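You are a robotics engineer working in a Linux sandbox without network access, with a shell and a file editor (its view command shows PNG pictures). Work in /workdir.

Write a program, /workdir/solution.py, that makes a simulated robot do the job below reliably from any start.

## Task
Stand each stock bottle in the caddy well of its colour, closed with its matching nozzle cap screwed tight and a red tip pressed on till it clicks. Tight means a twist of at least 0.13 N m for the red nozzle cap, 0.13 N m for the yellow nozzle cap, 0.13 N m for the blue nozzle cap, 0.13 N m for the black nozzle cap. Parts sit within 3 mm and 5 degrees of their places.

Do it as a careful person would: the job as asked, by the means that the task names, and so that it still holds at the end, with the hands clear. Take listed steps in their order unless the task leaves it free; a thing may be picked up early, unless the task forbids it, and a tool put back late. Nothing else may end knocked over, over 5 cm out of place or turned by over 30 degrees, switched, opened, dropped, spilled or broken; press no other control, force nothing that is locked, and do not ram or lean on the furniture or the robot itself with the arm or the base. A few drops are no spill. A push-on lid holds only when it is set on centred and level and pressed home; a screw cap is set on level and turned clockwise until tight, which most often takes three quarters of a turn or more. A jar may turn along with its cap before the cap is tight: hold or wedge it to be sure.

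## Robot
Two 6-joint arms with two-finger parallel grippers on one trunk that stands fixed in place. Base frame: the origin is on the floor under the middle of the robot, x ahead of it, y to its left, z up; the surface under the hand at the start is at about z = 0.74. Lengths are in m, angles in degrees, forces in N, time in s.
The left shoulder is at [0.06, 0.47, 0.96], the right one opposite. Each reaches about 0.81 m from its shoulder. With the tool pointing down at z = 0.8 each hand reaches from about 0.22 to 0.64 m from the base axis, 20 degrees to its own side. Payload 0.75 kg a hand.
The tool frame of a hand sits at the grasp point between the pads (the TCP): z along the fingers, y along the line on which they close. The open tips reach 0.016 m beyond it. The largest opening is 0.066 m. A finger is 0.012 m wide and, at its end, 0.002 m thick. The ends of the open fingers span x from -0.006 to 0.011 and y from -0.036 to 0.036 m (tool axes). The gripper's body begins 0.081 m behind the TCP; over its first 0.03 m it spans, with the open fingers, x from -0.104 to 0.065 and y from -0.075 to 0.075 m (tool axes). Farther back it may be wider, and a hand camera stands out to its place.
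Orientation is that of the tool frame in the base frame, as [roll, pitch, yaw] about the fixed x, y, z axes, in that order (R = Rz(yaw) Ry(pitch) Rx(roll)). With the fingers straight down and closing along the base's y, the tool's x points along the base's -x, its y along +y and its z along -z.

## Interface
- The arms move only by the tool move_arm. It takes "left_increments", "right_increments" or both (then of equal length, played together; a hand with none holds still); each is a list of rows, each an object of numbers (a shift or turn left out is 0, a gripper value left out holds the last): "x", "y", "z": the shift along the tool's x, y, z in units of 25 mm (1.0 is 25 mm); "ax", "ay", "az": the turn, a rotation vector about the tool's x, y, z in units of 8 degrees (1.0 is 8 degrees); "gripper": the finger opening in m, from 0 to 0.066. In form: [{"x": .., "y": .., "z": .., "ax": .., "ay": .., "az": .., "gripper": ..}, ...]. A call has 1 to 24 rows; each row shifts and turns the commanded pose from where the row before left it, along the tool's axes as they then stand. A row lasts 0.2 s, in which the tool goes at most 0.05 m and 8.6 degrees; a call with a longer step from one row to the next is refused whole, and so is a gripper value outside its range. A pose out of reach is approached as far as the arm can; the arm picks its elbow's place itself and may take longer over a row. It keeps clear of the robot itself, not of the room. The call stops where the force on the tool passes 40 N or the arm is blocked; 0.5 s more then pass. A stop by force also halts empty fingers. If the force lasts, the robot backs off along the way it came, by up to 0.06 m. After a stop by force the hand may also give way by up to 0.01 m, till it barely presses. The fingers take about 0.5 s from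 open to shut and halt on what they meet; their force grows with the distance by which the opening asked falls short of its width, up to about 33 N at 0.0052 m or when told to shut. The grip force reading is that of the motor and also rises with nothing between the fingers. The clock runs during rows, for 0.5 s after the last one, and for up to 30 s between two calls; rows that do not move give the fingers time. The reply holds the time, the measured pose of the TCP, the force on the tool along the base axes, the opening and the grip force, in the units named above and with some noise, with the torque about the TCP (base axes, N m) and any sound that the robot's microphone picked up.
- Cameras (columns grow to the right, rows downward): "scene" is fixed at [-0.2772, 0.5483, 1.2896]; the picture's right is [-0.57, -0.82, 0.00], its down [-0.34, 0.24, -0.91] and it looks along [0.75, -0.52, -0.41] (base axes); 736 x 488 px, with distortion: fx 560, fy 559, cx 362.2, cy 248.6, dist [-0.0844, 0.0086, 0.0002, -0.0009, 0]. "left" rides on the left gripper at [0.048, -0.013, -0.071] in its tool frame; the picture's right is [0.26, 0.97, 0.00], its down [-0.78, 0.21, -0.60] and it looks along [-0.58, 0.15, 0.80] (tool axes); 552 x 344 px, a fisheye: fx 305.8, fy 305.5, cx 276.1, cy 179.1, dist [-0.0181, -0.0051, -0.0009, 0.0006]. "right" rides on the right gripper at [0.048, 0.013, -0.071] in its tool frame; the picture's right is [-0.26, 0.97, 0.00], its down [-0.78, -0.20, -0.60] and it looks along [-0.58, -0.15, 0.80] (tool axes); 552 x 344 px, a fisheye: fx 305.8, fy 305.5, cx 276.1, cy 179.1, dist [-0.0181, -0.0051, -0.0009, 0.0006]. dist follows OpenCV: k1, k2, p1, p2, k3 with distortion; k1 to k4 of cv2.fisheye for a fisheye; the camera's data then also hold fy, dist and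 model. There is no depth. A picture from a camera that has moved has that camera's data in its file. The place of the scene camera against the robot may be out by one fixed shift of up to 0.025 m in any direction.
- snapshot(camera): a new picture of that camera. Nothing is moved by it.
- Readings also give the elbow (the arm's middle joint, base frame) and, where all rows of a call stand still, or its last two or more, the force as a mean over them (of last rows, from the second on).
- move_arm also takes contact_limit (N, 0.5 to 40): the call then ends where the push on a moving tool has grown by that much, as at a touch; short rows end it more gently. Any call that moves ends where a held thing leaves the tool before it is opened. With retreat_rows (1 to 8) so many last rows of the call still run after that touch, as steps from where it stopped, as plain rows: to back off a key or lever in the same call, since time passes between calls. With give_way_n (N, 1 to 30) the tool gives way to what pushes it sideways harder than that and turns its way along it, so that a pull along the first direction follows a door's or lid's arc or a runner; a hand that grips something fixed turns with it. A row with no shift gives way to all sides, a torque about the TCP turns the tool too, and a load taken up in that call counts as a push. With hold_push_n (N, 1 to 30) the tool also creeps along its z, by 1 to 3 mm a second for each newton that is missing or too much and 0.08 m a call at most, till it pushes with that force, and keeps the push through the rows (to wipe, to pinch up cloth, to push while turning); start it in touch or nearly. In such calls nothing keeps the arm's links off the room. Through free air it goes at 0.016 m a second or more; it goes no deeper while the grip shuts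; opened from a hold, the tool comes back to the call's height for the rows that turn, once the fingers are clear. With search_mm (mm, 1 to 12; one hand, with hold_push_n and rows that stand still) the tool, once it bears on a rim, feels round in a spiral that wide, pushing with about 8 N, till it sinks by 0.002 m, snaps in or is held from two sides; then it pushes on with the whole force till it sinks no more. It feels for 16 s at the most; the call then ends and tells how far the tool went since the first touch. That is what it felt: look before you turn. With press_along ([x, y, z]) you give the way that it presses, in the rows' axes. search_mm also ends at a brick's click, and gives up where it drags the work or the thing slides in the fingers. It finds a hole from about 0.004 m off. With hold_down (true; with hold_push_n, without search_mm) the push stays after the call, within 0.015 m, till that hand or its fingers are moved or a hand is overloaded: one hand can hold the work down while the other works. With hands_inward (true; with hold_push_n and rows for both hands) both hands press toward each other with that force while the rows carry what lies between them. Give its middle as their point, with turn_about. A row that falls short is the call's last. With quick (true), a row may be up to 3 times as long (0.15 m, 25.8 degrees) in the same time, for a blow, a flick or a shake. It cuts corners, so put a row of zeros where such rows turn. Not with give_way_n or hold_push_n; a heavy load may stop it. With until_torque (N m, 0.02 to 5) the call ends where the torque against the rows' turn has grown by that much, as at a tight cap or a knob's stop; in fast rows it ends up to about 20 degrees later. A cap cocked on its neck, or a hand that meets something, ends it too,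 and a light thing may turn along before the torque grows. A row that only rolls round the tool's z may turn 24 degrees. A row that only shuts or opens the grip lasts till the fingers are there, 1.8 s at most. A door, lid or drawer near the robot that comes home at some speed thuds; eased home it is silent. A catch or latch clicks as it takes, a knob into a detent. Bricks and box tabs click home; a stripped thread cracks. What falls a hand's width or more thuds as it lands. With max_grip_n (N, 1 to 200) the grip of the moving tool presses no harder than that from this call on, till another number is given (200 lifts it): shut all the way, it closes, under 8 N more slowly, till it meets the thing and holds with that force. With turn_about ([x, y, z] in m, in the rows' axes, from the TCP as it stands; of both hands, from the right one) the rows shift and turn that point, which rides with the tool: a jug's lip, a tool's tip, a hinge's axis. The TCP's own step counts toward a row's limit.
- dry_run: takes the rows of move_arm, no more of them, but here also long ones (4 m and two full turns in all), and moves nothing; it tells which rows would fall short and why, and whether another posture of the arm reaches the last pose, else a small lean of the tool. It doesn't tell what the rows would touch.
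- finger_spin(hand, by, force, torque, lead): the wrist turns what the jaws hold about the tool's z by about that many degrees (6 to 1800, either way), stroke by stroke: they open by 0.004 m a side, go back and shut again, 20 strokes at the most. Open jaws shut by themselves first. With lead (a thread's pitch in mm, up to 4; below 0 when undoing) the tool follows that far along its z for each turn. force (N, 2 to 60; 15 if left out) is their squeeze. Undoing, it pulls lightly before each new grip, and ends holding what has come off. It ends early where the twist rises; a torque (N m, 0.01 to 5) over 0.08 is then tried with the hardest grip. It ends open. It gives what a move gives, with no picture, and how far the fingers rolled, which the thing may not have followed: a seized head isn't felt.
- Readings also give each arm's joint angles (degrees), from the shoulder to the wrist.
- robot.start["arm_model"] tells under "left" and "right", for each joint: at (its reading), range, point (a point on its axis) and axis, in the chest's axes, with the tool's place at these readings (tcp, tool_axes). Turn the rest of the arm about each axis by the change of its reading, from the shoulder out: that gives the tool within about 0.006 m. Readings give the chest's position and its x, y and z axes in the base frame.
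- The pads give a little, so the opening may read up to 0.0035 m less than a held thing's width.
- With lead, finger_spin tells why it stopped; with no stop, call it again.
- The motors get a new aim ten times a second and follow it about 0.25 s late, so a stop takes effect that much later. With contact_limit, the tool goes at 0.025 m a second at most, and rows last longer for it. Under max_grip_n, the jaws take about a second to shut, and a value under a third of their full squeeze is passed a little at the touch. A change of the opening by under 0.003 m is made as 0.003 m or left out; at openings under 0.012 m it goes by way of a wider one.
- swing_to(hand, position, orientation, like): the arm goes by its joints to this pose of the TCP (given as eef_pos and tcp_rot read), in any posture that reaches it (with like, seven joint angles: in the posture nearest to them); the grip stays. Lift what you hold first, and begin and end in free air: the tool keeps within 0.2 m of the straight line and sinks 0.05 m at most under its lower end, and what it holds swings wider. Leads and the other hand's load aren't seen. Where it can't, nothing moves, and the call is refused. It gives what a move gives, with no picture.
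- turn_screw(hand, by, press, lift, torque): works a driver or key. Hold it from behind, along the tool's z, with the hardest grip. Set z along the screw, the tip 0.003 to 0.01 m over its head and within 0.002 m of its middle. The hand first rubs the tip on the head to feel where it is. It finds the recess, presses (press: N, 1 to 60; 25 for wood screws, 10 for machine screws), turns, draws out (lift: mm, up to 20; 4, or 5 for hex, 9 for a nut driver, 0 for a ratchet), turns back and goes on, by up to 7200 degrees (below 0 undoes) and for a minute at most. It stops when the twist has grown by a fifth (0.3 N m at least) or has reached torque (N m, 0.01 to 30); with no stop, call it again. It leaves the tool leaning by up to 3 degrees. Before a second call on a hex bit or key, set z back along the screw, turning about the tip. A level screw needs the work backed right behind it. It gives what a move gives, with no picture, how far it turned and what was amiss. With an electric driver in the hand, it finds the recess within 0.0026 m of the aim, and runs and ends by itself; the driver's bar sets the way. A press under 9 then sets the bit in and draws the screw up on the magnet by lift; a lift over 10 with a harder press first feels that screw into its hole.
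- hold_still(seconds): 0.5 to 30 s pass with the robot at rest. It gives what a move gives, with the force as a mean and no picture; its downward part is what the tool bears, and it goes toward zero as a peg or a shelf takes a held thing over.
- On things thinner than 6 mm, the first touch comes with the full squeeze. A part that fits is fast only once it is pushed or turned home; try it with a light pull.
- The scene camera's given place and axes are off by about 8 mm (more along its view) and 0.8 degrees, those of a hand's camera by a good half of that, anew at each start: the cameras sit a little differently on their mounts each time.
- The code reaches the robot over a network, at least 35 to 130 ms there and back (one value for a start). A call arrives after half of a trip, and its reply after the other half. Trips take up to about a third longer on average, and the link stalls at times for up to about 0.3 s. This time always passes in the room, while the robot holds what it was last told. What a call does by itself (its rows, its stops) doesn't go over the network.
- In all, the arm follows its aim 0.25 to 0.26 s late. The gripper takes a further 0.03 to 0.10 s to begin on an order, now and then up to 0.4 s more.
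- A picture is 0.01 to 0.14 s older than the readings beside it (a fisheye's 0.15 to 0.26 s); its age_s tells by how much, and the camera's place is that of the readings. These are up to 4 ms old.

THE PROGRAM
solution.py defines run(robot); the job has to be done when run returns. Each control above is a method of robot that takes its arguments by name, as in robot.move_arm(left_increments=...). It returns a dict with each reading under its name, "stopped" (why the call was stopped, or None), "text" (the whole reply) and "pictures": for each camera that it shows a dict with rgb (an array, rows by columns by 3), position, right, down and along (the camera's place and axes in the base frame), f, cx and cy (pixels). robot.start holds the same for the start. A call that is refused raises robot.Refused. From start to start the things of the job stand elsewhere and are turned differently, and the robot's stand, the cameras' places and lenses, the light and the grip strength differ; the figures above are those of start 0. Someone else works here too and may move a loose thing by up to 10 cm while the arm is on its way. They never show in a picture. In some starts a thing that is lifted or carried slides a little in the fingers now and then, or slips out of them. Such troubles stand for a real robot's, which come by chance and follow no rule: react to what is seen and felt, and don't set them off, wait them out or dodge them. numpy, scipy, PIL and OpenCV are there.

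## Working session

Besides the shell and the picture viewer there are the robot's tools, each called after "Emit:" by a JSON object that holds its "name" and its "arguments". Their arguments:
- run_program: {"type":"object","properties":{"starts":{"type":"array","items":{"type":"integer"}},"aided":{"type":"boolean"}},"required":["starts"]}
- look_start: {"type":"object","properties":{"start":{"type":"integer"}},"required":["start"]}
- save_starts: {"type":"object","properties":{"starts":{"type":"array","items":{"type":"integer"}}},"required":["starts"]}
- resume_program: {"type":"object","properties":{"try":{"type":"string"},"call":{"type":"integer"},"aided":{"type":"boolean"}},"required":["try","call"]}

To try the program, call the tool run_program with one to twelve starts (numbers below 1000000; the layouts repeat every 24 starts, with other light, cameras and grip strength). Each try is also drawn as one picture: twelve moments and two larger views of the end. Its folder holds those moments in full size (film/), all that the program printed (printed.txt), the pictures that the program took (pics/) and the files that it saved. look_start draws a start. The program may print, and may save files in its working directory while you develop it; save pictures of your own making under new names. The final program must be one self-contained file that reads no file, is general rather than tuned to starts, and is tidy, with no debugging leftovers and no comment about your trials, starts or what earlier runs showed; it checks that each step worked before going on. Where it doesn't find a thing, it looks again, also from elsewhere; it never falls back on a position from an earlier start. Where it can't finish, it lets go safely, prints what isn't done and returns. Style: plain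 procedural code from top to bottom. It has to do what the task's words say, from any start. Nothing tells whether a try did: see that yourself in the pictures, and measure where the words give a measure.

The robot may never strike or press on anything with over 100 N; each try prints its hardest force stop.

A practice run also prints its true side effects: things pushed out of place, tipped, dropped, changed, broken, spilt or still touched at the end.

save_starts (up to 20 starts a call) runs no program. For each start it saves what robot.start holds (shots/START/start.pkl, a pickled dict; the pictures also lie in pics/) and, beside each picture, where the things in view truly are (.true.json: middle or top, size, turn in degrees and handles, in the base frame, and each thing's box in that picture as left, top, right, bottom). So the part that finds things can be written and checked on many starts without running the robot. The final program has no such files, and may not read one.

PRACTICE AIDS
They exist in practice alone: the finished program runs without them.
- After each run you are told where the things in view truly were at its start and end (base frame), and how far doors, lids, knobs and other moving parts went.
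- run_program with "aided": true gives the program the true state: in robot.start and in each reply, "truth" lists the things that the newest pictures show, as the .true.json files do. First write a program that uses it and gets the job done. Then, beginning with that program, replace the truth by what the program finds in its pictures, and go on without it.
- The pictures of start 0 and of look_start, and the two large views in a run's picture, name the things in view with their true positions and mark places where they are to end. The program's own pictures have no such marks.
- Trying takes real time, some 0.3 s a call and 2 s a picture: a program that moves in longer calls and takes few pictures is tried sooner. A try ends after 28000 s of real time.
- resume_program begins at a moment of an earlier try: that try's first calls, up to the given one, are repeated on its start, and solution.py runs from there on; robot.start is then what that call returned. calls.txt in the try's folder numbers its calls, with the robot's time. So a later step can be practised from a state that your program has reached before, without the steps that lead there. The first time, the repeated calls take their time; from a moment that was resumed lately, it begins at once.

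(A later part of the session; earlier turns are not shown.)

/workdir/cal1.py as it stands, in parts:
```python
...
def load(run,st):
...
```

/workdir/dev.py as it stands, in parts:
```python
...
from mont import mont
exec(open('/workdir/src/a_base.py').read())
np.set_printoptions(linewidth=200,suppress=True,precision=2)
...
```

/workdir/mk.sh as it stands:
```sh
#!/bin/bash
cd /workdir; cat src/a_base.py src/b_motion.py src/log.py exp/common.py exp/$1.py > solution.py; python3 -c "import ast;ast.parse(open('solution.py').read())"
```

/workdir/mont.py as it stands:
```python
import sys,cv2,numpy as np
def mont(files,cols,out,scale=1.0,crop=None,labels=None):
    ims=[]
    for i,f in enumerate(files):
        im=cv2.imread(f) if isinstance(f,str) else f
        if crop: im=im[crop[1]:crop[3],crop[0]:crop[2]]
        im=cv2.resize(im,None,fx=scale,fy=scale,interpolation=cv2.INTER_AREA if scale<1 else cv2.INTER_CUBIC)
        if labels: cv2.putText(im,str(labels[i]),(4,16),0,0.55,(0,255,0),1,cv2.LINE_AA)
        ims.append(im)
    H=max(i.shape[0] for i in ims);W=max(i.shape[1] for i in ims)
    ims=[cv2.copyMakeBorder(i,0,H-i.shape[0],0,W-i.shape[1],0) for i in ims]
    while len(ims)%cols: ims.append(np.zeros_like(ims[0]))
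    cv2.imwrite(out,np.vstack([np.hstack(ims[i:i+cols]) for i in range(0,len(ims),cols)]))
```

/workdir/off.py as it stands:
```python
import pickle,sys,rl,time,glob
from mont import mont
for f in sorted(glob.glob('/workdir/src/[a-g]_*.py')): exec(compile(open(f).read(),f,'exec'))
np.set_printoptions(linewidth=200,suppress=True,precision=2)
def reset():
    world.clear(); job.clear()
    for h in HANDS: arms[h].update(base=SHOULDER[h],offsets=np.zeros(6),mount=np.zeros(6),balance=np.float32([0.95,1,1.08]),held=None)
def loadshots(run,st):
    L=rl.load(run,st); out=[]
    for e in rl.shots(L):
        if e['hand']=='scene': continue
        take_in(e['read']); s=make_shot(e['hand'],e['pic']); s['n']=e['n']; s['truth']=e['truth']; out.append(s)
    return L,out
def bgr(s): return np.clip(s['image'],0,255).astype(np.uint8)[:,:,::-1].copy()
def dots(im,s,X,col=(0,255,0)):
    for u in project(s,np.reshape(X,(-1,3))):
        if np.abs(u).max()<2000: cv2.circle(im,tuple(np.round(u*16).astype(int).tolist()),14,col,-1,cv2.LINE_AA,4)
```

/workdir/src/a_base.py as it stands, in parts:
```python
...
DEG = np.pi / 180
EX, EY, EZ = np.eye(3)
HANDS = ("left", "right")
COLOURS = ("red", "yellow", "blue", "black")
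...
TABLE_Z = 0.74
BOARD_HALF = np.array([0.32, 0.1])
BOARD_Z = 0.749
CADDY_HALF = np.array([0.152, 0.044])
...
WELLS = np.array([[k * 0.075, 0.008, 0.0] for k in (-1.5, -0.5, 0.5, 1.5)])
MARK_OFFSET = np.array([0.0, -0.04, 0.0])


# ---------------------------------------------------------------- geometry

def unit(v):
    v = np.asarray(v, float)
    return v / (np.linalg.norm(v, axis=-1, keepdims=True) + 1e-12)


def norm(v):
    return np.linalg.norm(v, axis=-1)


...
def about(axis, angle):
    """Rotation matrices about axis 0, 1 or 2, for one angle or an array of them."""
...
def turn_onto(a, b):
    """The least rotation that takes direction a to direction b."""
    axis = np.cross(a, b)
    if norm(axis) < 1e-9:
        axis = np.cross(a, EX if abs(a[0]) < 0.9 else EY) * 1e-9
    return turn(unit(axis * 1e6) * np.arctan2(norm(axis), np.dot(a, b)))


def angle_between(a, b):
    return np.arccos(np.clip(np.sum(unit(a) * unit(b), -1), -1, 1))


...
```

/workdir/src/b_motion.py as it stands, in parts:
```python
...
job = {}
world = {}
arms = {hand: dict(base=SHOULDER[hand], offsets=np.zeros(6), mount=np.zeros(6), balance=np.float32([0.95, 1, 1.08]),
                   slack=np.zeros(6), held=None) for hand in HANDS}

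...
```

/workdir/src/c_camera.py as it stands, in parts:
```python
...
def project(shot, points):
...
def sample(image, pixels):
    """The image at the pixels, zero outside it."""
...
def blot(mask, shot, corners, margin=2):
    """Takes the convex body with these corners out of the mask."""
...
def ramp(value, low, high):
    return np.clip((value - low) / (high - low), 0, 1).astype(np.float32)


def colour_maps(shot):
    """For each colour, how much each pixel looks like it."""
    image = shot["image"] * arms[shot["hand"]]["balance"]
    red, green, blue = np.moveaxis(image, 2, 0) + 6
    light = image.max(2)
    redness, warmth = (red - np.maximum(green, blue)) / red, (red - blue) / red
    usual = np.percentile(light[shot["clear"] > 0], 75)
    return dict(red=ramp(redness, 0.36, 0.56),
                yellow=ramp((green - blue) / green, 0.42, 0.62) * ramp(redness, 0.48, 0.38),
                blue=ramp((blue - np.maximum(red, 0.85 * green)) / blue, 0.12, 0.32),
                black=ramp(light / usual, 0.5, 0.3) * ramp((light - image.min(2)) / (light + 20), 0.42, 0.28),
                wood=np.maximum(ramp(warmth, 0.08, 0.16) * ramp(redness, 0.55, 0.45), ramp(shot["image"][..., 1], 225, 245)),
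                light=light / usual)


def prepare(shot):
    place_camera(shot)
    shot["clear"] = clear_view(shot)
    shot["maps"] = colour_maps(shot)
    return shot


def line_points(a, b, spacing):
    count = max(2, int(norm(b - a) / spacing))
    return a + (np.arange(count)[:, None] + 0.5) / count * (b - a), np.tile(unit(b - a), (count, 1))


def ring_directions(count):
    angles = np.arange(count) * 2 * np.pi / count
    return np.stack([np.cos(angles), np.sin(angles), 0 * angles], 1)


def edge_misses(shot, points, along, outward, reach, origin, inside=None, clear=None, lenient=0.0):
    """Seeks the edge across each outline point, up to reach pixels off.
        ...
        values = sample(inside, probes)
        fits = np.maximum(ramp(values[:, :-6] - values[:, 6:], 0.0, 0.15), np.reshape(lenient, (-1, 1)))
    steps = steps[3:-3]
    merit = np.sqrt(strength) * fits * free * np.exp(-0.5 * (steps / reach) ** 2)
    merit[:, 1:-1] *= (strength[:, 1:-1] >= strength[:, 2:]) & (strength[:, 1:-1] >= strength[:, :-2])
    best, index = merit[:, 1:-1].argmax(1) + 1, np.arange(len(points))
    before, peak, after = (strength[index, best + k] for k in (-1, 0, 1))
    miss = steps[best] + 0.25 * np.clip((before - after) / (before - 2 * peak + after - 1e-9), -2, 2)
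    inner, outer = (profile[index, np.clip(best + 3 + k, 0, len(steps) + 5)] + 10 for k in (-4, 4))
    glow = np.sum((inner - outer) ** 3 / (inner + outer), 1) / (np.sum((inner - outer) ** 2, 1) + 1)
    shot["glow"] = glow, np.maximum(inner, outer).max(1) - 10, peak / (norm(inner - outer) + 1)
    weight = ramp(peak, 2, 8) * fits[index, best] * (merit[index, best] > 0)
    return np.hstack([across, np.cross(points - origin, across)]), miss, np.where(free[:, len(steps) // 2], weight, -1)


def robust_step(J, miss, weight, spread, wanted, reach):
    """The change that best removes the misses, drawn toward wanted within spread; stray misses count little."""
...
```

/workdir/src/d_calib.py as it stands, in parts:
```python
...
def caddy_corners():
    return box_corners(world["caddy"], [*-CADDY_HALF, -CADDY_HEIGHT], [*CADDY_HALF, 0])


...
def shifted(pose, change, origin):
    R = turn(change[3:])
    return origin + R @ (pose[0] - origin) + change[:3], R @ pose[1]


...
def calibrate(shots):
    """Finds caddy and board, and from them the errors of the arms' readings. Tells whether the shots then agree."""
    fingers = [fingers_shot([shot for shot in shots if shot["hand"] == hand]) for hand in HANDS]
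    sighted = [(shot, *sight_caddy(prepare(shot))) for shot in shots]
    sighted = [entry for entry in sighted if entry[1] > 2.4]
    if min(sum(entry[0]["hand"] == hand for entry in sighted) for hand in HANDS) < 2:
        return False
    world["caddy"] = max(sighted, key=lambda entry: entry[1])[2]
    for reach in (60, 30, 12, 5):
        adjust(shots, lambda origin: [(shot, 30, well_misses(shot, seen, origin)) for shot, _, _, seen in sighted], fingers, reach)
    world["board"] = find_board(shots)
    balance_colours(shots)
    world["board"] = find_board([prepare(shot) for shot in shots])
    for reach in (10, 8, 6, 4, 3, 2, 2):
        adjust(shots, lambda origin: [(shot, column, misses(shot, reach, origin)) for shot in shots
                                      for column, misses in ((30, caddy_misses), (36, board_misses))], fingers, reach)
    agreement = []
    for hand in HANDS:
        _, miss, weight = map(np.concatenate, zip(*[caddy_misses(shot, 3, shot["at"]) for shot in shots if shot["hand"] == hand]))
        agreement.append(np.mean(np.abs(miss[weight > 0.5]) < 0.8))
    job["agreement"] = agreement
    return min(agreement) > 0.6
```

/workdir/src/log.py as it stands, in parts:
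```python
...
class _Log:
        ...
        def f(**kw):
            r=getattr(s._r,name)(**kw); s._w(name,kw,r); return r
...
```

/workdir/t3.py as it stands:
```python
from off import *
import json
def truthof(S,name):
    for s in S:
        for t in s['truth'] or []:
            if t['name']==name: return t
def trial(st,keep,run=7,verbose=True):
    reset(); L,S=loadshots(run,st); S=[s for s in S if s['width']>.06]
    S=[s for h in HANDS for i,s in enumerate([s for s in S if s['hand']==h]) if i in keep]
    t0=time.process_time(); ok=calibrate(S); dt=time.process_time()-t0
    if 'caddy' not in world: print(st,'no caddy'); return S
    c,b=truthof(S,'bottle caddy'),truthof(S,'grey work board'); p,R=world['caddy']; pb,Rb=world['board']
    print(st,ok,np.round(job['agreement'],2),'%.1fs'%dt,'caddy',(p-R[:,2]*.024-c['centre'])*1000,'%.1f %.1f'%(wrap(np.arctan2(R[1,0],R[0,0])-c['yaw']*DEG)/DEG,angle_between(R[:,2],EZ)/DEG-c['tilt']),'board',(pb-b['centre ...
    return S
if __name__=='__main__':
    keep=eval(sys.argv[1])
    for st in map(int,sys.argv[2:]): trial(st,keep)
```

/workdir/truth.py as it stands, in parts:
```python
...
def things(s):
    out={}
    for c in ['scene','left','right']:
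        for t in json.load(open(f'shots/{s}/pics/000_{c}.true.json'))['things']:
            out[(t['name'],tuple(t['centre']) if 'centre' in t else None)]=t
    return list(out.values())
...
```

```bash
cd /workdir && python3 - <<'E'
s=open('src/c_camera.py').read()
a=s.index('    inner, outer = (profile'); b=s.index('    weight = ramp(peak')
s=s[:a]+s[b:]
open('src/c_camera.py','w').write(s)
s=open('src/d_calib.py').read()
s=s.replace("np.abs(miss[weight > 0.5]) < 0.8","np.abs(miss[weight > 0.5]) < 1.2").replace("min(agreement) > 0.6","min(agreement) > 0.75")
open('src/d_calib.py','w').write(s)
E
cat > t6.py <<'E'
# colour statistics of things, from truth
from t3 import *
import matplotlib; matplotlib.use('Agg')
import matplotlib.pyplot as plt
D={}
for st in range(48,60):
    S=trial(st,[0,1,2,3,5,6,7,9]); pickle.dump((world,arms,[{k:v for k,v in s.items() if k not in('image','maps','clear')} for s in S]),open(f'/tmp/c{st}.pkl','wb'))
    c=truthof(S,'bottle caddy'); p,R=world['caddy']; G=about(2,np.arctan2(R[1,0],R[0,0])-c['yaw']*DEG)
    to=lambda x:(G@(np.array(x)-c['centre'])+p-R[:,2]*.024)*[1,1,0]+[0,0,x[2]]
    for s in S:
        prepare(s); im=s['image']*arms[s['hand']]['balance']; usual=np.percentile(im.max(2)[s['clear']>0],75)
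        def add(k,X):
            u=project(s,X); ok=sample(s['clear'],u)>.99
            D.setdefault(k,[]).extend(np.c_[sample(im,u),np.full(len(u),usual)][ok])
        r=np.random.default_rng(0)
        for t in s['truth']:
            n=t['name'].split()
            if n[-1] in('cap','tip','bottle'):
                x=to(t['centre'])-[0,0,{'cap':.005,'tip':0,'bottle':.02*(t['tilt']<10)}[n[-1]]]
                add(n[0]+' '+n[-1],x+r.uniform(-1,1,(6,3))*{'cap':[.01,.01,0],'tip':.002,'bottle':.012}[n[-1]])
        add('board',world['board'][0]+r.uniform(-1,1,(12,3))*[.03,.2,0]+[-.06,-.05,0]); add('table',world['board'][0]+r.uniform(-1,1,(12,3))*[.03,.4,0]+[-.15,0,0]); add('well',p+WELLS@R.T+r.uniform(-1,1,(4,3))*[.015,.015,0])
pickle.dump(D,open('/tmp/cols.pkl','wb'))
E
python3 t6.py >/dev/null; cat > t7.py <<'E'
import pickle,numpy as np,cv2
D=pickle.load(open('/tmp/cols.pkl','rb'))
im=np.full((620,1860,3),255,np.uint8)
col={'red cap':(0,0,255),'red tip':(120,0,255),'red bottle':(0,0,130),'yellow cap':(0,220,220),'yellow bottle':(0,140,170),'blue cap':(255,100,0),'blue bottle':(140,0,0),'black cap':(0,0,0),'black bottle':(0,110,0),'board':(170,170,170),'table':(120,220,120),'well':(255,0,255)}
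for k,c in reversed(col.items()):
    X=np.array(D[k]); r,g,b=(X[:,:3]+6).T; l=X[:,:3].max(1)/X[:,3]; m=X[:,:3].max(1)+6
    for j,(u,v) in enumerate([((r-g)/m,(g-b)/m),((r-b)/m,l-.3),(np.log(r/g)/2,np.log(g/b)/2)]):
        for x,y in zip(u,v): cv2.circle(im,(int(j*620+250+x*360),int(400-y*400)),1,c,-1)
for j in range(3):
    for t in np.arange(-.6,1.01,.2):
        im[::6,int(j*620+250+t*360)]=0; 
        if 0<=400-t*400<620: im[int(400-t*400),::6]=0; cv2.putText(im,'%.1f'%t,(j*620,int(400-t*400)),0,.4,(0,0,0))
        cv2.putText(im,'%.1f'%t,(int(j*620+250+t*360),610),0,.4,(0,0,0))
cv2.imwrite('v/a.png',im)
E
python3 t7.py
```

```text
Traceback (most recent call last):
  File "/workdir/t6.py", line 3, in <module>
    import matplotlib; matplotlib.use('Agg')
    ^^^^^^^^^^^^^^^^^
ModuleNotFoundError: No module named 'matplotlib'
Traceback (most recent call last):
  File "/workdir/t7.py", line 2, in <module>
    D=pickle.load(open('/tmp/cols.pkl','rb'))
                  ~~~~^^^^^^^^^^^^^^^^^^^^^^
FileNotFoundError: [Errno 2] No such file or directory: '/tmp/cols.pkl'
```

View /workdir/v/a.png

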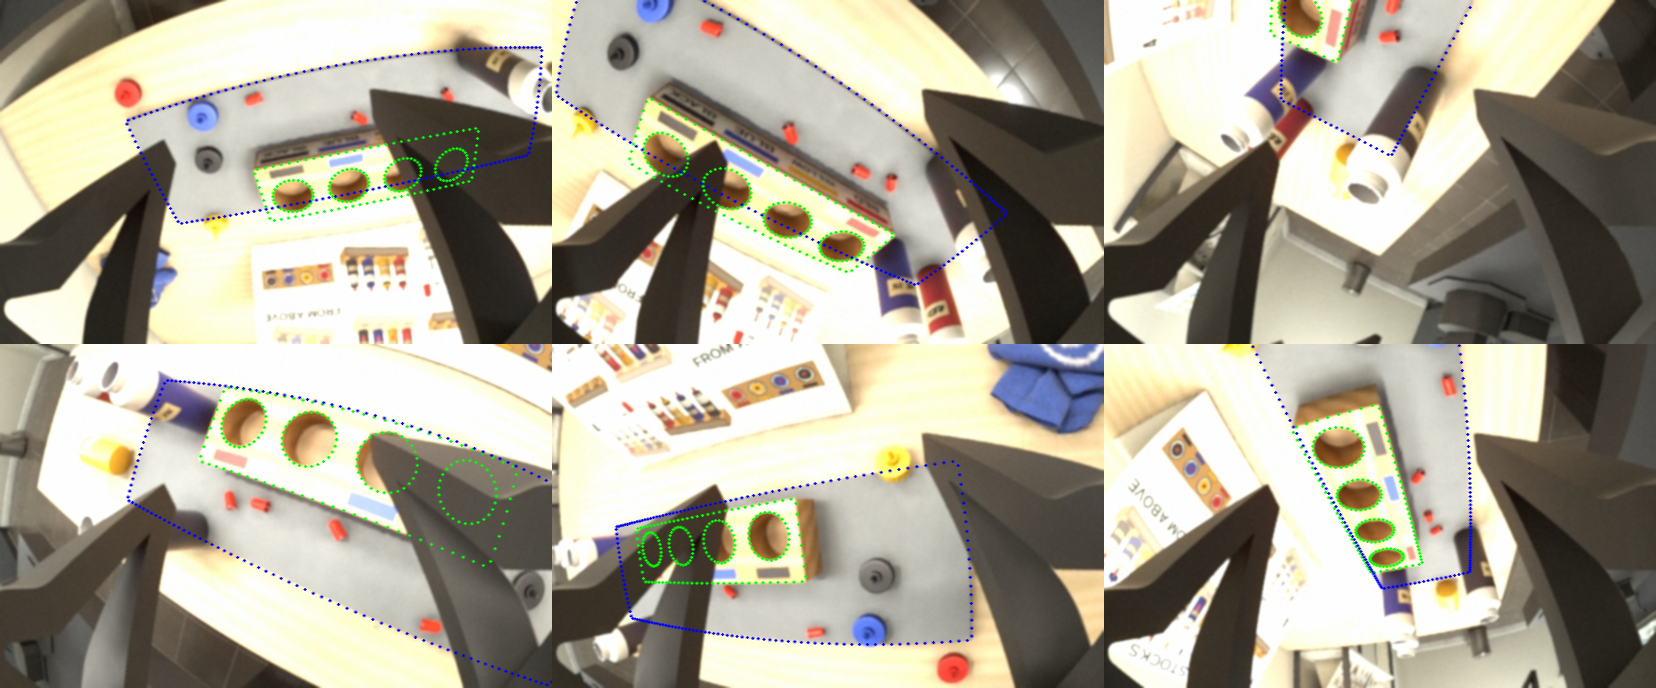

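```bash
cd /workdir && sed -i '/matplotlib/d' t6.py && python3 t6.py >/dev/null && python3 t7.py
```

```text
(no output)
```

View /workdir/v/a.png

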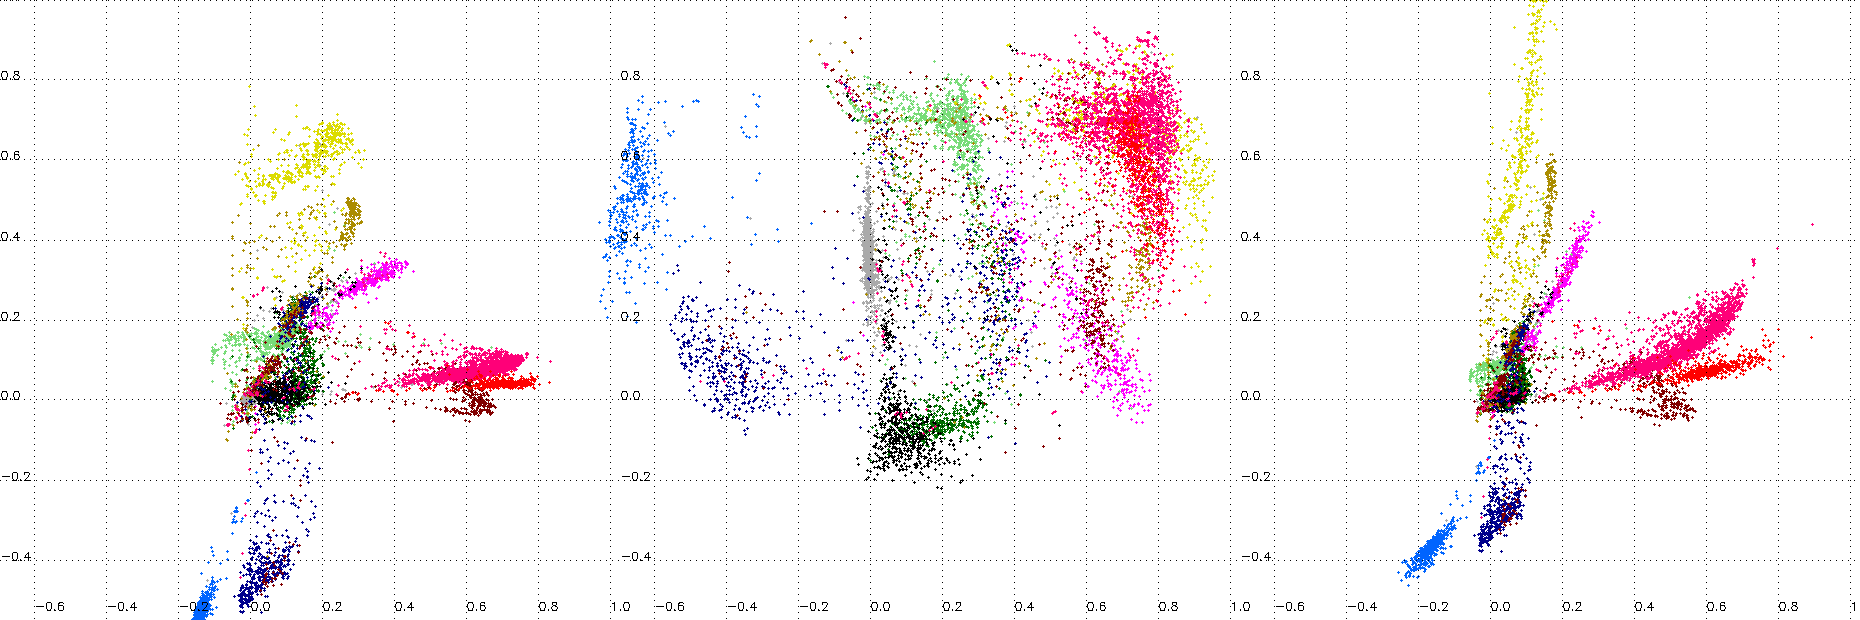

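```bash
cd /workdir && python3 - <<'E'
s=open('src/c_camera.py').read()
a=s.index('def colour_maps'); b=s.index('def prepare')
s=s[:a]+'''def colour_maps(shot):
    """For each colour, how much each pixel looks like it."""
    image = shot["image"] * arms[shot["hand"]]["balance"] + 6
    red, green, blue = np.moveaxis(image, 2, 0) / image.max(2)
    light = image.max(2) / np.percentile(image.max(2)[shot["clear"] > 0], 75)
    redness, yellowness = np.maximum(red - green, 0), green - blue
    return dict(red=ramp(redness - 1.5 * np.abs(yellowness), 0.08, 0.4),
                yellow=ramp(yellowness - 0.6 * redness, 0.17, 0.3),
                blue=ramp(-yellowness - redness, 0.08, 0.3),
                black=ramp(np.log(light), np.log(0.7), np.log(0.24)) * ramp(np.abs(yellowness), 0.22, 0.12) * ramp(redness, 0.4, 0.25),
                wood=np.maximum(ramp(red - blue, 0.08, 0.16) * ramp(redness, 0.55, 0.45), ramp(shot["image"][..., 1], 225, 245)),
                light=light)


'''+s[b:]
open('src/c_camera.py','w').write(s)
s=open('src/a_base.py').read()
s=s.replace('''MARK_OFFSET = np.array([0.0, -0.04, 0.0])
''','''MARK_OFFSET = np.array([0.0, -0.04, 0.0])

# The parts are solids of revolution: height and radius along the outline, and the height of the coloured part.
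PROFILE = {"bottle": np.array([[0, 0], [0, 25.4], [116.5, 25.4], [140, 25.4], [148, 16.3], [162, 16.3], [162, 0]]) / 1000,
           "cap": np.array([[0, 0], [0, 18.8], [15, 18.8], [15, 6.3], [20, 6], [20, 3.7], [34, 1.8], [34, 0]]) / 1000,
           "tip": np.array([[0, 0], [0, 7], [1, 7], [2.5, 6.1], [16.5, 5.7], [19, 4.2], [20, 2.5], [20, 0]]) / 1000}
RADIUS = {"bottle": 0.0254, "cap": 0.0188, "tip": 0.0062}
BODY = {"bottle": 0.1165, "cap": 0.015, "tip": 0.02}
''')
open('src/a_base.py','w').write(s)
s=open('src/b_motion.py').read()
s=s.replace("world = {}\n","world = {}\nthings = []\n")
open('src/b_motion.py','w').write(s)
s=open('off.py').read()
s=s.replace("world.clear();","world.clear(); things.clear();")
open('off.py','w').write(s)
E
cat > src/e_things.py <<'E'


# ---------------------------------------------------------------- finding the parts

def along_axis(thing, height):
    return thing["p"] + height * thing["axis"]


def middle(thing):
    return along_axis(thing, BODY[thing["kind"]] / 2)


def length(thing):
    return PROFILE[thing["kind"]][-1, 0]


def name(thing):
    return thing["colour"] + " " + thing["kind"]


def other_things(*left_out):
    return [thing for thing in things if all(thing["number"] != entry["number"] for entry in left_out)]


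def hull_points(thing, count=16):
    rings = [ring_directions(count) * radius + EZ * height for height, radius in PROFILE[thing["kind"]][1:-1]]
    return thing["p"] + np.vstack(rings) @ turn_onto(EZ, thing["axis"]).T


def beyond_edge(fixture, half, points):
    return (np.abs((points - world[fixture][0]) @ world[fixture][1])[..., :2] - half).max(-1)


def ground(points):
    return np.where(beyond_edge("board", BOARD_HALF, points) < 0, BOARD_Z, TABLE_Z)


def resting_height(kind, axis):
    """How high the middle of a part with this axis is over its lowest point."""
    height, radius = PROFILE[kind].T
    return np.max((BODY[kind] / 2 - height) * axis[2] + radius * norm(axis[:2]))


def outline(thing, eye, spacing):
    """The outline of a part as seen from eye: points, tangents, outward directions, and which bound its colour."""
    profile, a = PROFILE[thing["kind"]], thing["axis"]
    level = (eye - thing["p"]) @ a
    toward = eye - along_axis(thing, level)
    frame = np.array([unit(toward), np.cross(a, unit(toward)), a])
    view = (eye - thing["p"]) @ frame.T
    normals = unit(np.diff(profile, axis=0)) * [1, -1]
    limits = normals[:, 0] * profile[:-1, 1] - normals[:, 1] * (level - profile[:-1, 0])
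    parts = []
    for k, ((sideways, upward), (height, radius)) in enumerate(zip(normals, profile)):
        if abs(limits[k]) < sideways * view[0]:
            for angle in np.arccos(limits[k] / (sideways * view[0])) * np.array([1, -1]):
                out = np.array([np.cos(angle), np.sin(angle), 0])
                points, tangents = line_points(*[z * EZ + r * out for z, r in profile[k:k + 2]], spacing)
                parts.append((points, tangents, 0 * points + sideways * out + upward * EZ))
        if radius > 0:
            out = ring_directions(int(2 * np.pi * radius / spacing) + 6)
            below, above = (normals[j, 0] * view[0] * out[:, 0] > limits[j] for j in (k - 1, k))
            painted = thing["kind"] == "bottle" and height == BODY["bottle"]
            out, mean = out[above if painted else below != above], (0, 1) if painted else normals[k - 1] + normals[k]
            parts.append((height * EZ + radius * out, np.cross(EZ, out), mean[0] * out + mean[1] * EZ))
    points, tangents, outward = map(np.vstack, zip(*parts))
    rays = points[:, None] + unit(view - points)[:, None] * np.linspace(-2, 2, 20)[:, None] * RADIUS[thing["kind"]]
    within = norm(rays[..., :2]) < np.interp(rays[..., 2], *profile[1:-1].T, left=0, right=0) - 0.0008
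    shown = ~within.any(1) | ((outward[:, 2] == 1) & (outward[:, 0] == 0))
    return thing["p"] + points[shown] @ frame, tangents[shown] @ frame, outward[shown] @ frame, points[shown, 2] <= length(thing) * 0.73 \
        if thing["kind"] == "bottle" else np.ones(shown.sum(), bool)


def view_of(thing, shot):
    """The clear view of a shot, without what stands between the camera and this part."""
    clear, (p, R) = shot["clear"].copy(), world["caddy"]
    for other in other_things(thing):
        if norm(middle(other) - shot["at"]) < norm(middle(thing) - shot["at"]):
            blot(clear, shot, hull_points(other), 1)
    ends = (np.array([middle(thing), shot["at"]]) - p) @ R
    if not ((ends > [*CADDY_HALF, 0]).all(0).any() or (ends[:, :2] < -CADDY_HALF).all(0).any()):
        blot(clear, shot, caddy_corners(), 1)
    return clear


def thing_misses(thing, shot, clear, reach):
    spacing = 3.5 * norm(middle(thing) - shot["at"]) / shot["focus"][0]
    points, along, outward, coloured = outline(thing, shot["at"], max(spacing, RADIUS[thing["kind"]] / 10))
    J, miss, weight = edge_misses(shot, points, along, outward, reach, middle(thing), shot["maps"][thing["colour"]], clear, 0.6 * ~coloured)
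    sunk = (beyond_edge("caddy", CADDY_HALF, points) < 0) & ((points - world["caddy"][0]) @ world["caddy"][1][:, 2] < 0.004)
    return J, miss, np.where(sunk, -1, weight), coloured


def views_of(thing, shots, most=8):
    """The nearest shots that show some of the part, each with its clear view."""
    views = []
    for shot in sorted(shots, key=lambda shot: norm(middle(thing) - shot["at"])):
        pixels = project(shot, hull_points(thing, 8))
        if len(views) < most and sample(shot["clear"], pixels).mean() > 0.1:
            clear = view_of(thing, shot)
            if sample(clear, pixels).mean() > 0.1:
                views.append((shot, clear))
    return views


def fit(thing, views, spread, frame=np.eye(3), slack=0.005):
    """The part moved to where its outline meets the edges in the views, with how well they agree then.

    spread tells how far it may shift and turn along the axes of frame, slack how far off the edges may be at first.
    """
    thing, total, axes = dict(thing, agreement=0, evidence=0), np.zeros(6), np.kron(np.eye(2), frame)
    if not views:
        return thing
    for share in (1, 0.7, 0.5, 0.3, 0.15, 0):
        reaches = [int(min(3 + share * slack * shot["focus"][0] / norm(middle(thing) - shot["at"]), 40)) for shot, _ in views]
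        J, miss, weight, coloured = map(np.concatenate, zip(*[thing_misses(thing, *view, reach) for view, reach in zip(views, reaches)]))
        change = robust_step(J @ axes, miss, weight, np.array(spread), -total, max(reaches))
        total += change
        thing["p"], thing["axis"] = shifted((thing["p"], thing["axis"]), axes @ change, middle(thing))
    met = np.maximum(weight, 0) * np.exp(-0.5 * ((miss - J @ axes @ change) / 1.2) ** 2)
    thing["agreement"] = met[coloured].sum() / (np.sum(coloured & (weight >= 0)) + 5)
    thing["evidence"] = np.sum((met - 0.35) * (weight >= 0) * np.where(coloured, 1, 0.5))
    return thing


def rested(thing):
    """The part laid exactly on board or table, if it stands or lies flat there."""
    kind, axis = thing["kind"], thing["axis"]
    flat = EZ if axis[2] > 0.7 else unit(unit(axis * [1, 1, 0]) - EZ * 0.05 * (kind == "tip"))
    centre = np.r_[middle(thing)[:2], ground(middle(thing)) + resting_height(kind, flat)]
    if angle_between(axis, flat) > (10 if kind == "tip" else 5) * DEG or norm(centre - middle(thing)) > 0.004:
        return thing
    return dict(thing, p=centre - flat * BODY[kind] / 2, axis=flat)


def votes(colour, shots, points):
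    """How much the points look like the colour in the shots that show them."""
    total, count = 0, 0.3
    for shot in shots:
        pixels = project(shot, points)
        clear = sample(shot["clear"], pixels)
        total, count = total + sample(shot["maps"][colour], pixels) * clear, count + clear
    return total / count


def likely_poses(part, shots, centre, extent, count):
    """The best few poses, well apart, in which the part would fill a patch of its colour and no more."""
    kind, radius = part["kind"], RADIUS[part["kind"]]
    step = 0.5 * radius
    grid = np.stack(np.meshgrid(*[np.arange(c - e, c + e, step) for c, e in zip(centre[:2], extent)], [0.0]), -1).reshape(-1, 3)
    grid = grid[(beyond_edge("caddy", CADDY_HALF, grid) > 0.5 * radius) & (grid[:, 0] > world["board"][0][0] - 0.22)]
    grid[:, 2] = ground(grid)
    ring, half = ring_directions(6), BODY[kind] / 2
    inner = np.vstack([0.55 * radius * ring[k::2] + z * EZ for k, z in ((0, -0.7 * half), (1, 0), (0, 0.7 * half))])
    outer = np.vstack([1.7 * radius * ring[k::2] + z * EZ for k, z in ((0, -0.5 * half), (1, 0.5 * half))]
                      + [0.5 * radius * ring[::2] + z * (half + 0.7 * radius) * EZ for z in (-1, 1)])
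    found = []
    for tilt in {"bottle": (0, 50, 90), "cap": (0, 90, 135), "tip": (0, 93)}[kind]:
        axes = np.sin(tilt * DEG) * ring_directions(16 if tilt else 1) + np.cos(tilt * DEG) * EZ
        places = grid + resting_height(kind, axes[0]) * EZ
        for other in other_things(part):
            room = np.clip((places - other["p"]) @ other["axis"], RADIUS[other["kind"]] / 2, BODY[other["kind"]] - RADIUS[other["kind"]] / 2)
            places = places[norm(places - other["p"] - room[:, None] * other["axis"]) > 0.7 * (radius + RADIUS[other["kind"]])]
        near = votes(part["colour"], shots, places)
        places = places[np.argsort(-near)[:400]]
        turns = np.array([turn_onto(EZ, axis).T for axis in axes])
        fills, spills = (votes(part["colour"], shots, places[:, None, None] + points @ turns).mean(-1) for points in (inner, outer))
        scores = (fills - 0.9 * spills - 0.05 * (tilt > 0 and kind == "cap")).ravel()
        for _ in range(count):
            best = scores.argmax()
            place, axis = places[best // len(axes)], axes[best % len(axes)]
            found.append((scores[best], dict(part, p=place - half * axis, axis=axis)))
            scores[np.repeat(norm(places - place) < 2 * radius, len(axes))] = -1
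    return [pose for score, pose in sorted(found, key=lambda entry: -entry[0])[:count] if score > 0.1]


def turned_round(thing):
    axis = thing["axis"] * [-1, -1, 1]
    return dict(thing, p=middle(thing) - axis * BODY[thing["kind"]] / 2, axis=axis)


def best_fit(thing, shots, slack):
    """The better of the fits for a part as it is guessed and, if it lies, the other way round."""
    views, lying = views_of(thing, shots), abs(thing["axis"][2]) < 0.5 and thing["kind"] != "cap"
    spread = [0.01, 0.01, 0.003, 0.15, 0.15, 0.3] if len(views) > 2 else [0.008, 0.008, 0.001, 0.04, 0.04, 0.3]
    fits = [fit(thing, views, spread, slack=slack)]
    if lying:
        fits.append(fit(turned_round(fits[0]), views, spread, slack=0.002))
    return rested(max(fits, key=lambda entry: entry["evidence"]))


def search(part, shots, centre=(0.48, 0.0), extent=(0.3, 0.56)):
    """The part where the shots show it best within a region, or None."""
    fits = [best_fit(pose, shots, 0.4 * RADIUS[part["kind"]]) for pose in likely_poses(part, shots, centre, extent, 4)]
    fits = [entry for entry in fits if entry["agreement"] > 0.45 and entry["evidence"] > 5]
    return max(fits, key=lambda entry: entry["evidence"], default=None)
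E
cat > t8.py <<'E'
from t3 import *
def load(st,run=7,keep=[0,1,2,3,5,6,7,9]):
    import os
    reset(); L,S=loadshots(run,st); S=[s for s in S if s['width']>.06]
    if run==7: S=[s for h in HANDS for i,s in enumerate([s for s in S if s['hand']==h]) if i in keep]
    w,a,_=pickle.load(open(f'/tmp/c{st}.pkl','rb')); world.update(w); arms.update(a)
    return [prepare(s) for s in S]
def gauge(S):
    c=truthof(S,'bottle caddy'); p,R=world['caddy']; b=truthof(S,'grey work board'); Rb=world['board'][1]; G=about(2,np.arctan2(Rb[1,0],Rb[0,0])-b['yaw']*DEG)
    return lambda x:(G@(np.array(x)-c['centre'])+p-R[:,2]*.024)*[1,1,0]+[0,0,x[2]]
def draw(s,ts):
    im=bgr(s)
    for t in ts:
        P=outline(t,s['at'],3.5*norm(middle(t)-s['at'])/305)[0]; dots(im,s,P)
    return im
PARTS=[dict(kind=k,colour=c) for k in('bottle','cap') for c in COLOURS]+[dict(kind='tip',colour='red') for _ in range(4)]
for i,p in enumerate(PARTS): p['number']=i
if __name__=='__main__':
  for st in map(int,sys.argv[1:]):
    S=load(st); to=gauge(S); t0=time.process_time(); out=[]
    T=[t for s in S[::-1] for t in s['truth']]
    for part in PARTS:
        t=search(part,S)
        if t is None: out.append('MISSING '+name(part)); continue
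        things.append(t); c=along_axis(t,length(t)/2)
        tt=min([x for x in T if x['name'].endswith(t['kind']) and x['name'].startswith(t['colour'])],key=lambda x:norm(to(x['centre'])-c))
        e=(c-to(tt['centre']))*1000
        out.append('%s%s %s t%d/%d a%.2f e%d'%(t['colour'][:3],t['kind'][0],np.round(e).astype(int),np.arccos(t['axis'][2])/DEG,tt['tilt'],t['agreement'],t['evidence'])+(' !!' if norm(e)>5 else ''))
    print(st,'%.0fs'%(time.process_time()-t0),' | '.join(out))
  mont([draw(s,things) for s in S],4,'v/a.png',.9)
E
export OMP_NUM_THREADS=1 OPENBLAS_NUM_THREADS=1; python3 t8.py 48 49 50 51 52 53 > /tmp/o1 & python3 t8.py 54 55 56 57 58 59; wait; cat /tmp/o1
```

```text
54 6s MISSING red bottle | MISSING yellow bottle | MISSING blue bottle | blab [0 0 0] t0/0 a0.55 e122 | redc [ 0 -1  0] t5/0 a0.92 e97 | yelc [0 0 0] t0/0 a0.86 e146 | MISSING blue cap | blac [-2  1 -1] t5/16 a0.75 e61 | redt [1 0 1] t92/93 a0.91 e157 | redt [ 0 -1  1] t92/93 a0.80 e137 | MISSING red tip | MISSING red tip
55 8s redb [1 1 0] t0/0 a0.57 e113 | MISSING yellow bottle | MISSING blue bottle | blab [-1  0  0] t0/0 a0.52 e152 | redc [0 0 0] t0/0 a0.87 e144 | yelc [0 0 0] t0/0 a0.87 e158 | bluc [0 0 0] t0/0 a0.87 e114 | blac [ 1 -1  0] t7/0 a0.81 e140 | redt [-1  0  1] t92/93 a0.84 e147 | redt [1 0 1] t92/93 a0.86 e147 | redt [0 0 1] t92/93 a0.88 e135 | redt [-1  0  1] t92/93 a0.88 e123
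56 7s redb [1 0 0] t0/0 a0.49 e115 | yelb [ 1  2 -1] t90/90 a0.77 e173 | MISSING blue bottle | MISSING black bottle | redc [ 0 -1  0] t5/0 a0.91 e139 | yelc [0 0 0] t0/0 a0.88 e110 | bluc [ 3 -3 -1] t7/18 a0.69 e51 | blac [ 1 -1  0] t21/18 a0.83 e143 | redt [0 0 1] t92/93 a0.92 e167 | redt [ 0 -1  1] t92/93 a0.90 e155 | redt [ 0 -1  1] t92/93 a0.89 e152 | redt [ 1 -1  1] t92/93 a0.90 e139
57 7s redb [0 1 0] t0/0 a0.51 e80 | MISSING yellow bottle | blub [0 1 0] t0/0 a0.56 e176 | MISSING black bottle | redc [0 0 0] t22/19 a0.91 e182 | yelc [0 1 0] t0/0 a0.87 e160 | bluc [  7   4 -15] t151/24 a0.63 e60 !! | blac [0 0 0] t5/0 a0.89 e149 | redt [-1  0  1] t92/93 a0.94 e167 | redt [0 0 1] t92/93 a0.89 e162 | redt [0 1 1] t92/93 a0.91 e147 | redt [0 1 1] t92/93 a0.94 e143
58 7s redb [1 0 0] t0/0 a0.60 e136 | MISSING yellow bottle | MISSING blue bottle | MISSING black bottle | redc [0 0 0] t0/0 a0.93 e113 | yelc [0 0 0] t0/0 a0.90 e153 | bluc [0 0 1] t5/0 a0.86 e140 | blac [ 1 -1  0] t5/0 a0.84 e157 | redt [-1  0  1] t92/93 a0.94 e163 | redt [ 0 -1  1] t92/93 a0.86 e134 | redt [0 0 1] t92/93 a0.78 e113 | redt [  -7 -271    1] t92/93 a0.48 e21 !!
59 7s redb [0 0 0] t0/0 a0.46 e58 | MISSING yellow bottle | MISSING blue bottle | blab [0 0 0] t0/0 a0.58 e191 | redc [0 0 0] t0/0 a0.90 e169 | yelc [0 0 0] t5/0 a0.81 e137 | bluc [0 1 0] t0/0 a0.85 e146 | blac [1 0 1] t16/19 a0.82 e108 | redt [ 0 -1  1] t92/93 a0.91 e147 | redt [0 0 1] t92/93 a0.91 e170 | redt [0 0 1] t92/93 a0.90 e139 | redt [0 0 1] t92/91 a0.77 e104
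48 7s redb [ 1  1 -1] t90/90 a0.66 e154 | MISSING yellow bottle | blub [0 0 0] t0/0 a0.47 e114 | blab [0 0 0] t0/0 a0.56 e155 | redc [  7   2 -16] t152/21 a0.74 e88 !! | yelc [0 0 0] t0/0 a0.87 e157 | bluc [0 0 0] t0/0 a0.91 e125 | blac [ 1 -1  0] t6/0 a0.82 e136 | redt [0 0 1] t92/93 a0.91 e175 | redt [0 0 1] t92/93 a0.90 e165 | redt [1 0 1] t92/90 a0.89 e150 | redt [0 0 1] t92/93 a0.84 e121
49 7s redb [0 0 0] t0/0 a0.66 e196 | MISSING yellow bottle | MISSING blue bottle | MISSING black bottle | redc [ 0 -1 -1] t19/17 a0.88 e159 | yelc [0 0 0] t0/0 a0.90 e131 | bluc [-4  3 -9] t142/15 a0.67 e39 !! | blac [ 0 -1  0] t6/0 a0.83 e150 | redt [-1  0  1] t92/93 a0.93 e164 | redt [0 1 1] t92/93 a0.83 e151 | redt [1 0 1] t92/93 a0.83 e119 | redt [0 0 1] t92/91 a0.89 e77
50 7s MISSING red bottle | MISSING yellow bottle | MISSING blue bottle | MISSING black bottle | redc [ 0 -1  0] t6/0 a0.88 e96 | yelc [ 0 -1  1] t26/23 a0.84 e146 | bluc [0 0 0] t0/0 a0.86 e131 | blac [ 0 -1  0] t5/0 a0.82 e148 | redt [1 1 1] t92/93 a0.91 e157 | redt [0 0 1] t92/93 a0.90 e154 | redt [0 0 1] t92/91 a0.87 e152 | redt [-1  0  1] t92/93 a0.90 e148
51 7s MISSING red bottle | MISSING yellow bottle | MISSING blue bottle | blab [0 0 0] t0/0 a0.52 e123 | redc [1 0 1] t6/0 a0.88 e127 | yelc [1 0 0] t0/0 a0.88 e120 | bluc [ 0  0 -1] t19/16 a0.89 e173 | blac [ 1 -1 -1] t6/0 a0.84 e154 | redt [0 0 1] t92/92 a0.91 e160 | redt [0 0 1] t92/93 a0.87 e155 | redt [0 1 1] t92/93 a0.90 e151 | redt [ 1  0 -4] t92/134 a0.66 e88
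52 8s MISSING red bottle | MISSING yellow bottle | MISSING blue bottle | MISSING black bottle | redc [ 1 -1  0] t6/0 a0.87 e164 | yelc [0 0 0] t0/0 a0.90 e176 | bluc [ 0 -1  0] t5/0 a0.86 e80 | blac [0 0 0] t0/0 a0.83 e134 | redt [0 0 1] t92/93 a0.89 e155 | redt [0 0 1] t92/91 a0.88 e144 | redt [ 0 -1  1] t92/93 a0.78 e134 | redt [1 0 1] t92/93 a0.83 e124
53 7s MISSING red bottle | MISSING yellow bottle | MISSING blue bottle | blab [-1  0  0] t0/0 a0.47 e50 | redc [ 0 -1  0] t5/0 a0.89 e129 | yelc [ 0 -1  1] t6/0 a0.87 e148 | bluc [ 0 -1 -1] t5/0 a0.89 e105 | blac [ 1 -1  0] t8/0 a0.77 e123 | redt [0 0 1] t92/93 a0.89 e171 | redt [0 0 1] t92/93 a0.90 e170 | redt [0 0 1] t92/93 a0.90 e159 | redt [0 0 1] t92/93 a0.89 e152
```

```bash
cd /workdir && cat > t9.py <<'E'
from t8 import *
st=int(sys.argv[1]); S=load(st); to=gauge(S); kind=sys.argv[2]
for part in PARTS[:8]:
    t=truthof(S,name(part))
    if t['tilt']<3: things.append(dict(part,p=to(t['centre'])*[1,1,0]+[0,0,.749 if t['foot_top_z'][0]>.745 else .74],axis=EZ))
ims=[]
for t in things:
    if t['kind']!=kind: continue
    V=views_of(t,S); f=fit(t,V,[.01,.01,.003,.15,.15,.3]); print(name(t),f['agreement'],f['evidence'],(f['p']-t['p'])*1000,f['axis'])
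    for s,cl in V[:5]:
        P=outline(t,s['at'],max(RADIUS[kind]/10,3.5*norm(middle(t)-s['at'])/305))[0]; J,m,w,c=thing_misses(t,s,cl,3); u=project(s,P)
        lo,hi=u.min(0),u.max(0); ctr=(lo+hi)/2; k=300/(1.15*(hi-lo).max())
        im=cv2.warpAffine(bgr(s),np.array([[k,0,150-k*ctr[0]],[0,k,150-k*ctr[1]]]),(300,300),flags=cv2.INTER_CUBIC)
        for x,mm,ww in zip((u-ctr)*k+150,m,w): cv2.circle(im,tuple(x.astype(int).tolist()),1,(128,128,128) if ww<0 else (255,0,255) if ww<.3 else (0,255,0) if abs(mm)<1 else (255,255,0),-1)
        ims.append(im)
    ims+= [ims[-1]*0]*(-len(ims)%5)
mont(ims,5,'v/a.png',1)
E
python3 t9.py 53 bottle
```

```text
Traceback (most recent call last):
  File "/workdir/t9.py", line 5, in <module>
    if t['tilt']<3: things.append(dict(part,p=to(t['centre'])*[1,1,0]+[0,0,.749 if t['foot_top_z'][0]>.745 else .74],axis=EZ))
       ~^^^^^^^^
TypeError: 'NoneType' object is not subscriptable
```

View /workdir/v/a.png

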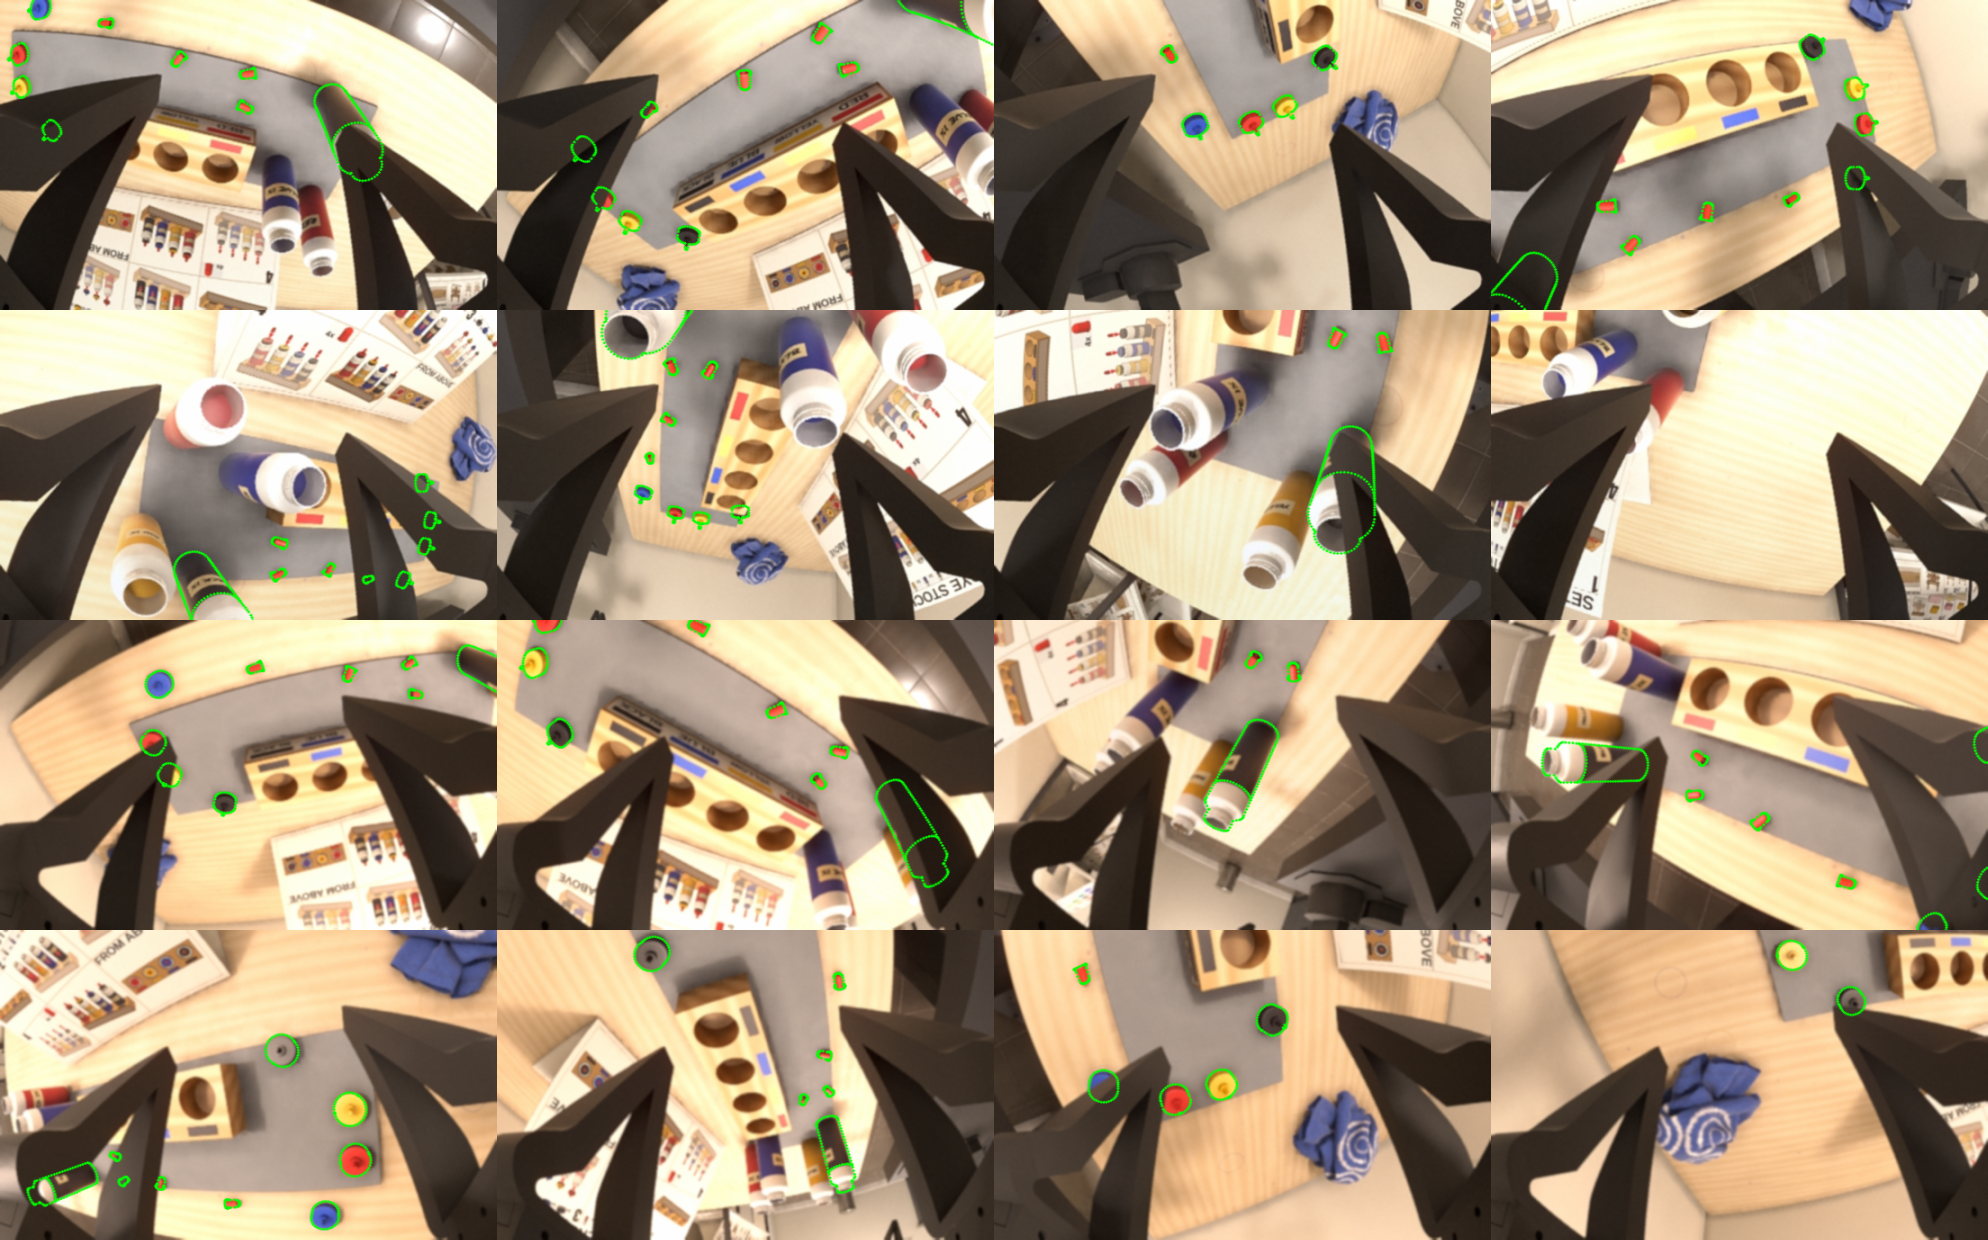

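```bash
cd /workdir && sed -i "s/t=truthof(S,name(part))/t=truthof(S,part['colour']+(' stock bottle' if part['kind']=='bottle' else ' nozzle cap'))/" t9.py && python3 t9.py 53 bottle
```

```text
red bottle 0.5778386258820548 99.73428431641923 [ 0.75 -1.04  2.73] [-0.01  0.01  1.  ]
yellow bottle 0.34942828609598686 8.570589610488673 [-1.15 -0.19  2.52] [ 0.01 -0.    1.  ]
blue bottle 0.3975069714390054 48.72922670560014 [ 0.63 -1.57  2.61] [-0.    0.01  1.  ]
black bottle 0.47844855089929794 57.52819341564025 [-0.92  0.61  2.76] [ 0.01 -0.01  1.  ]
```

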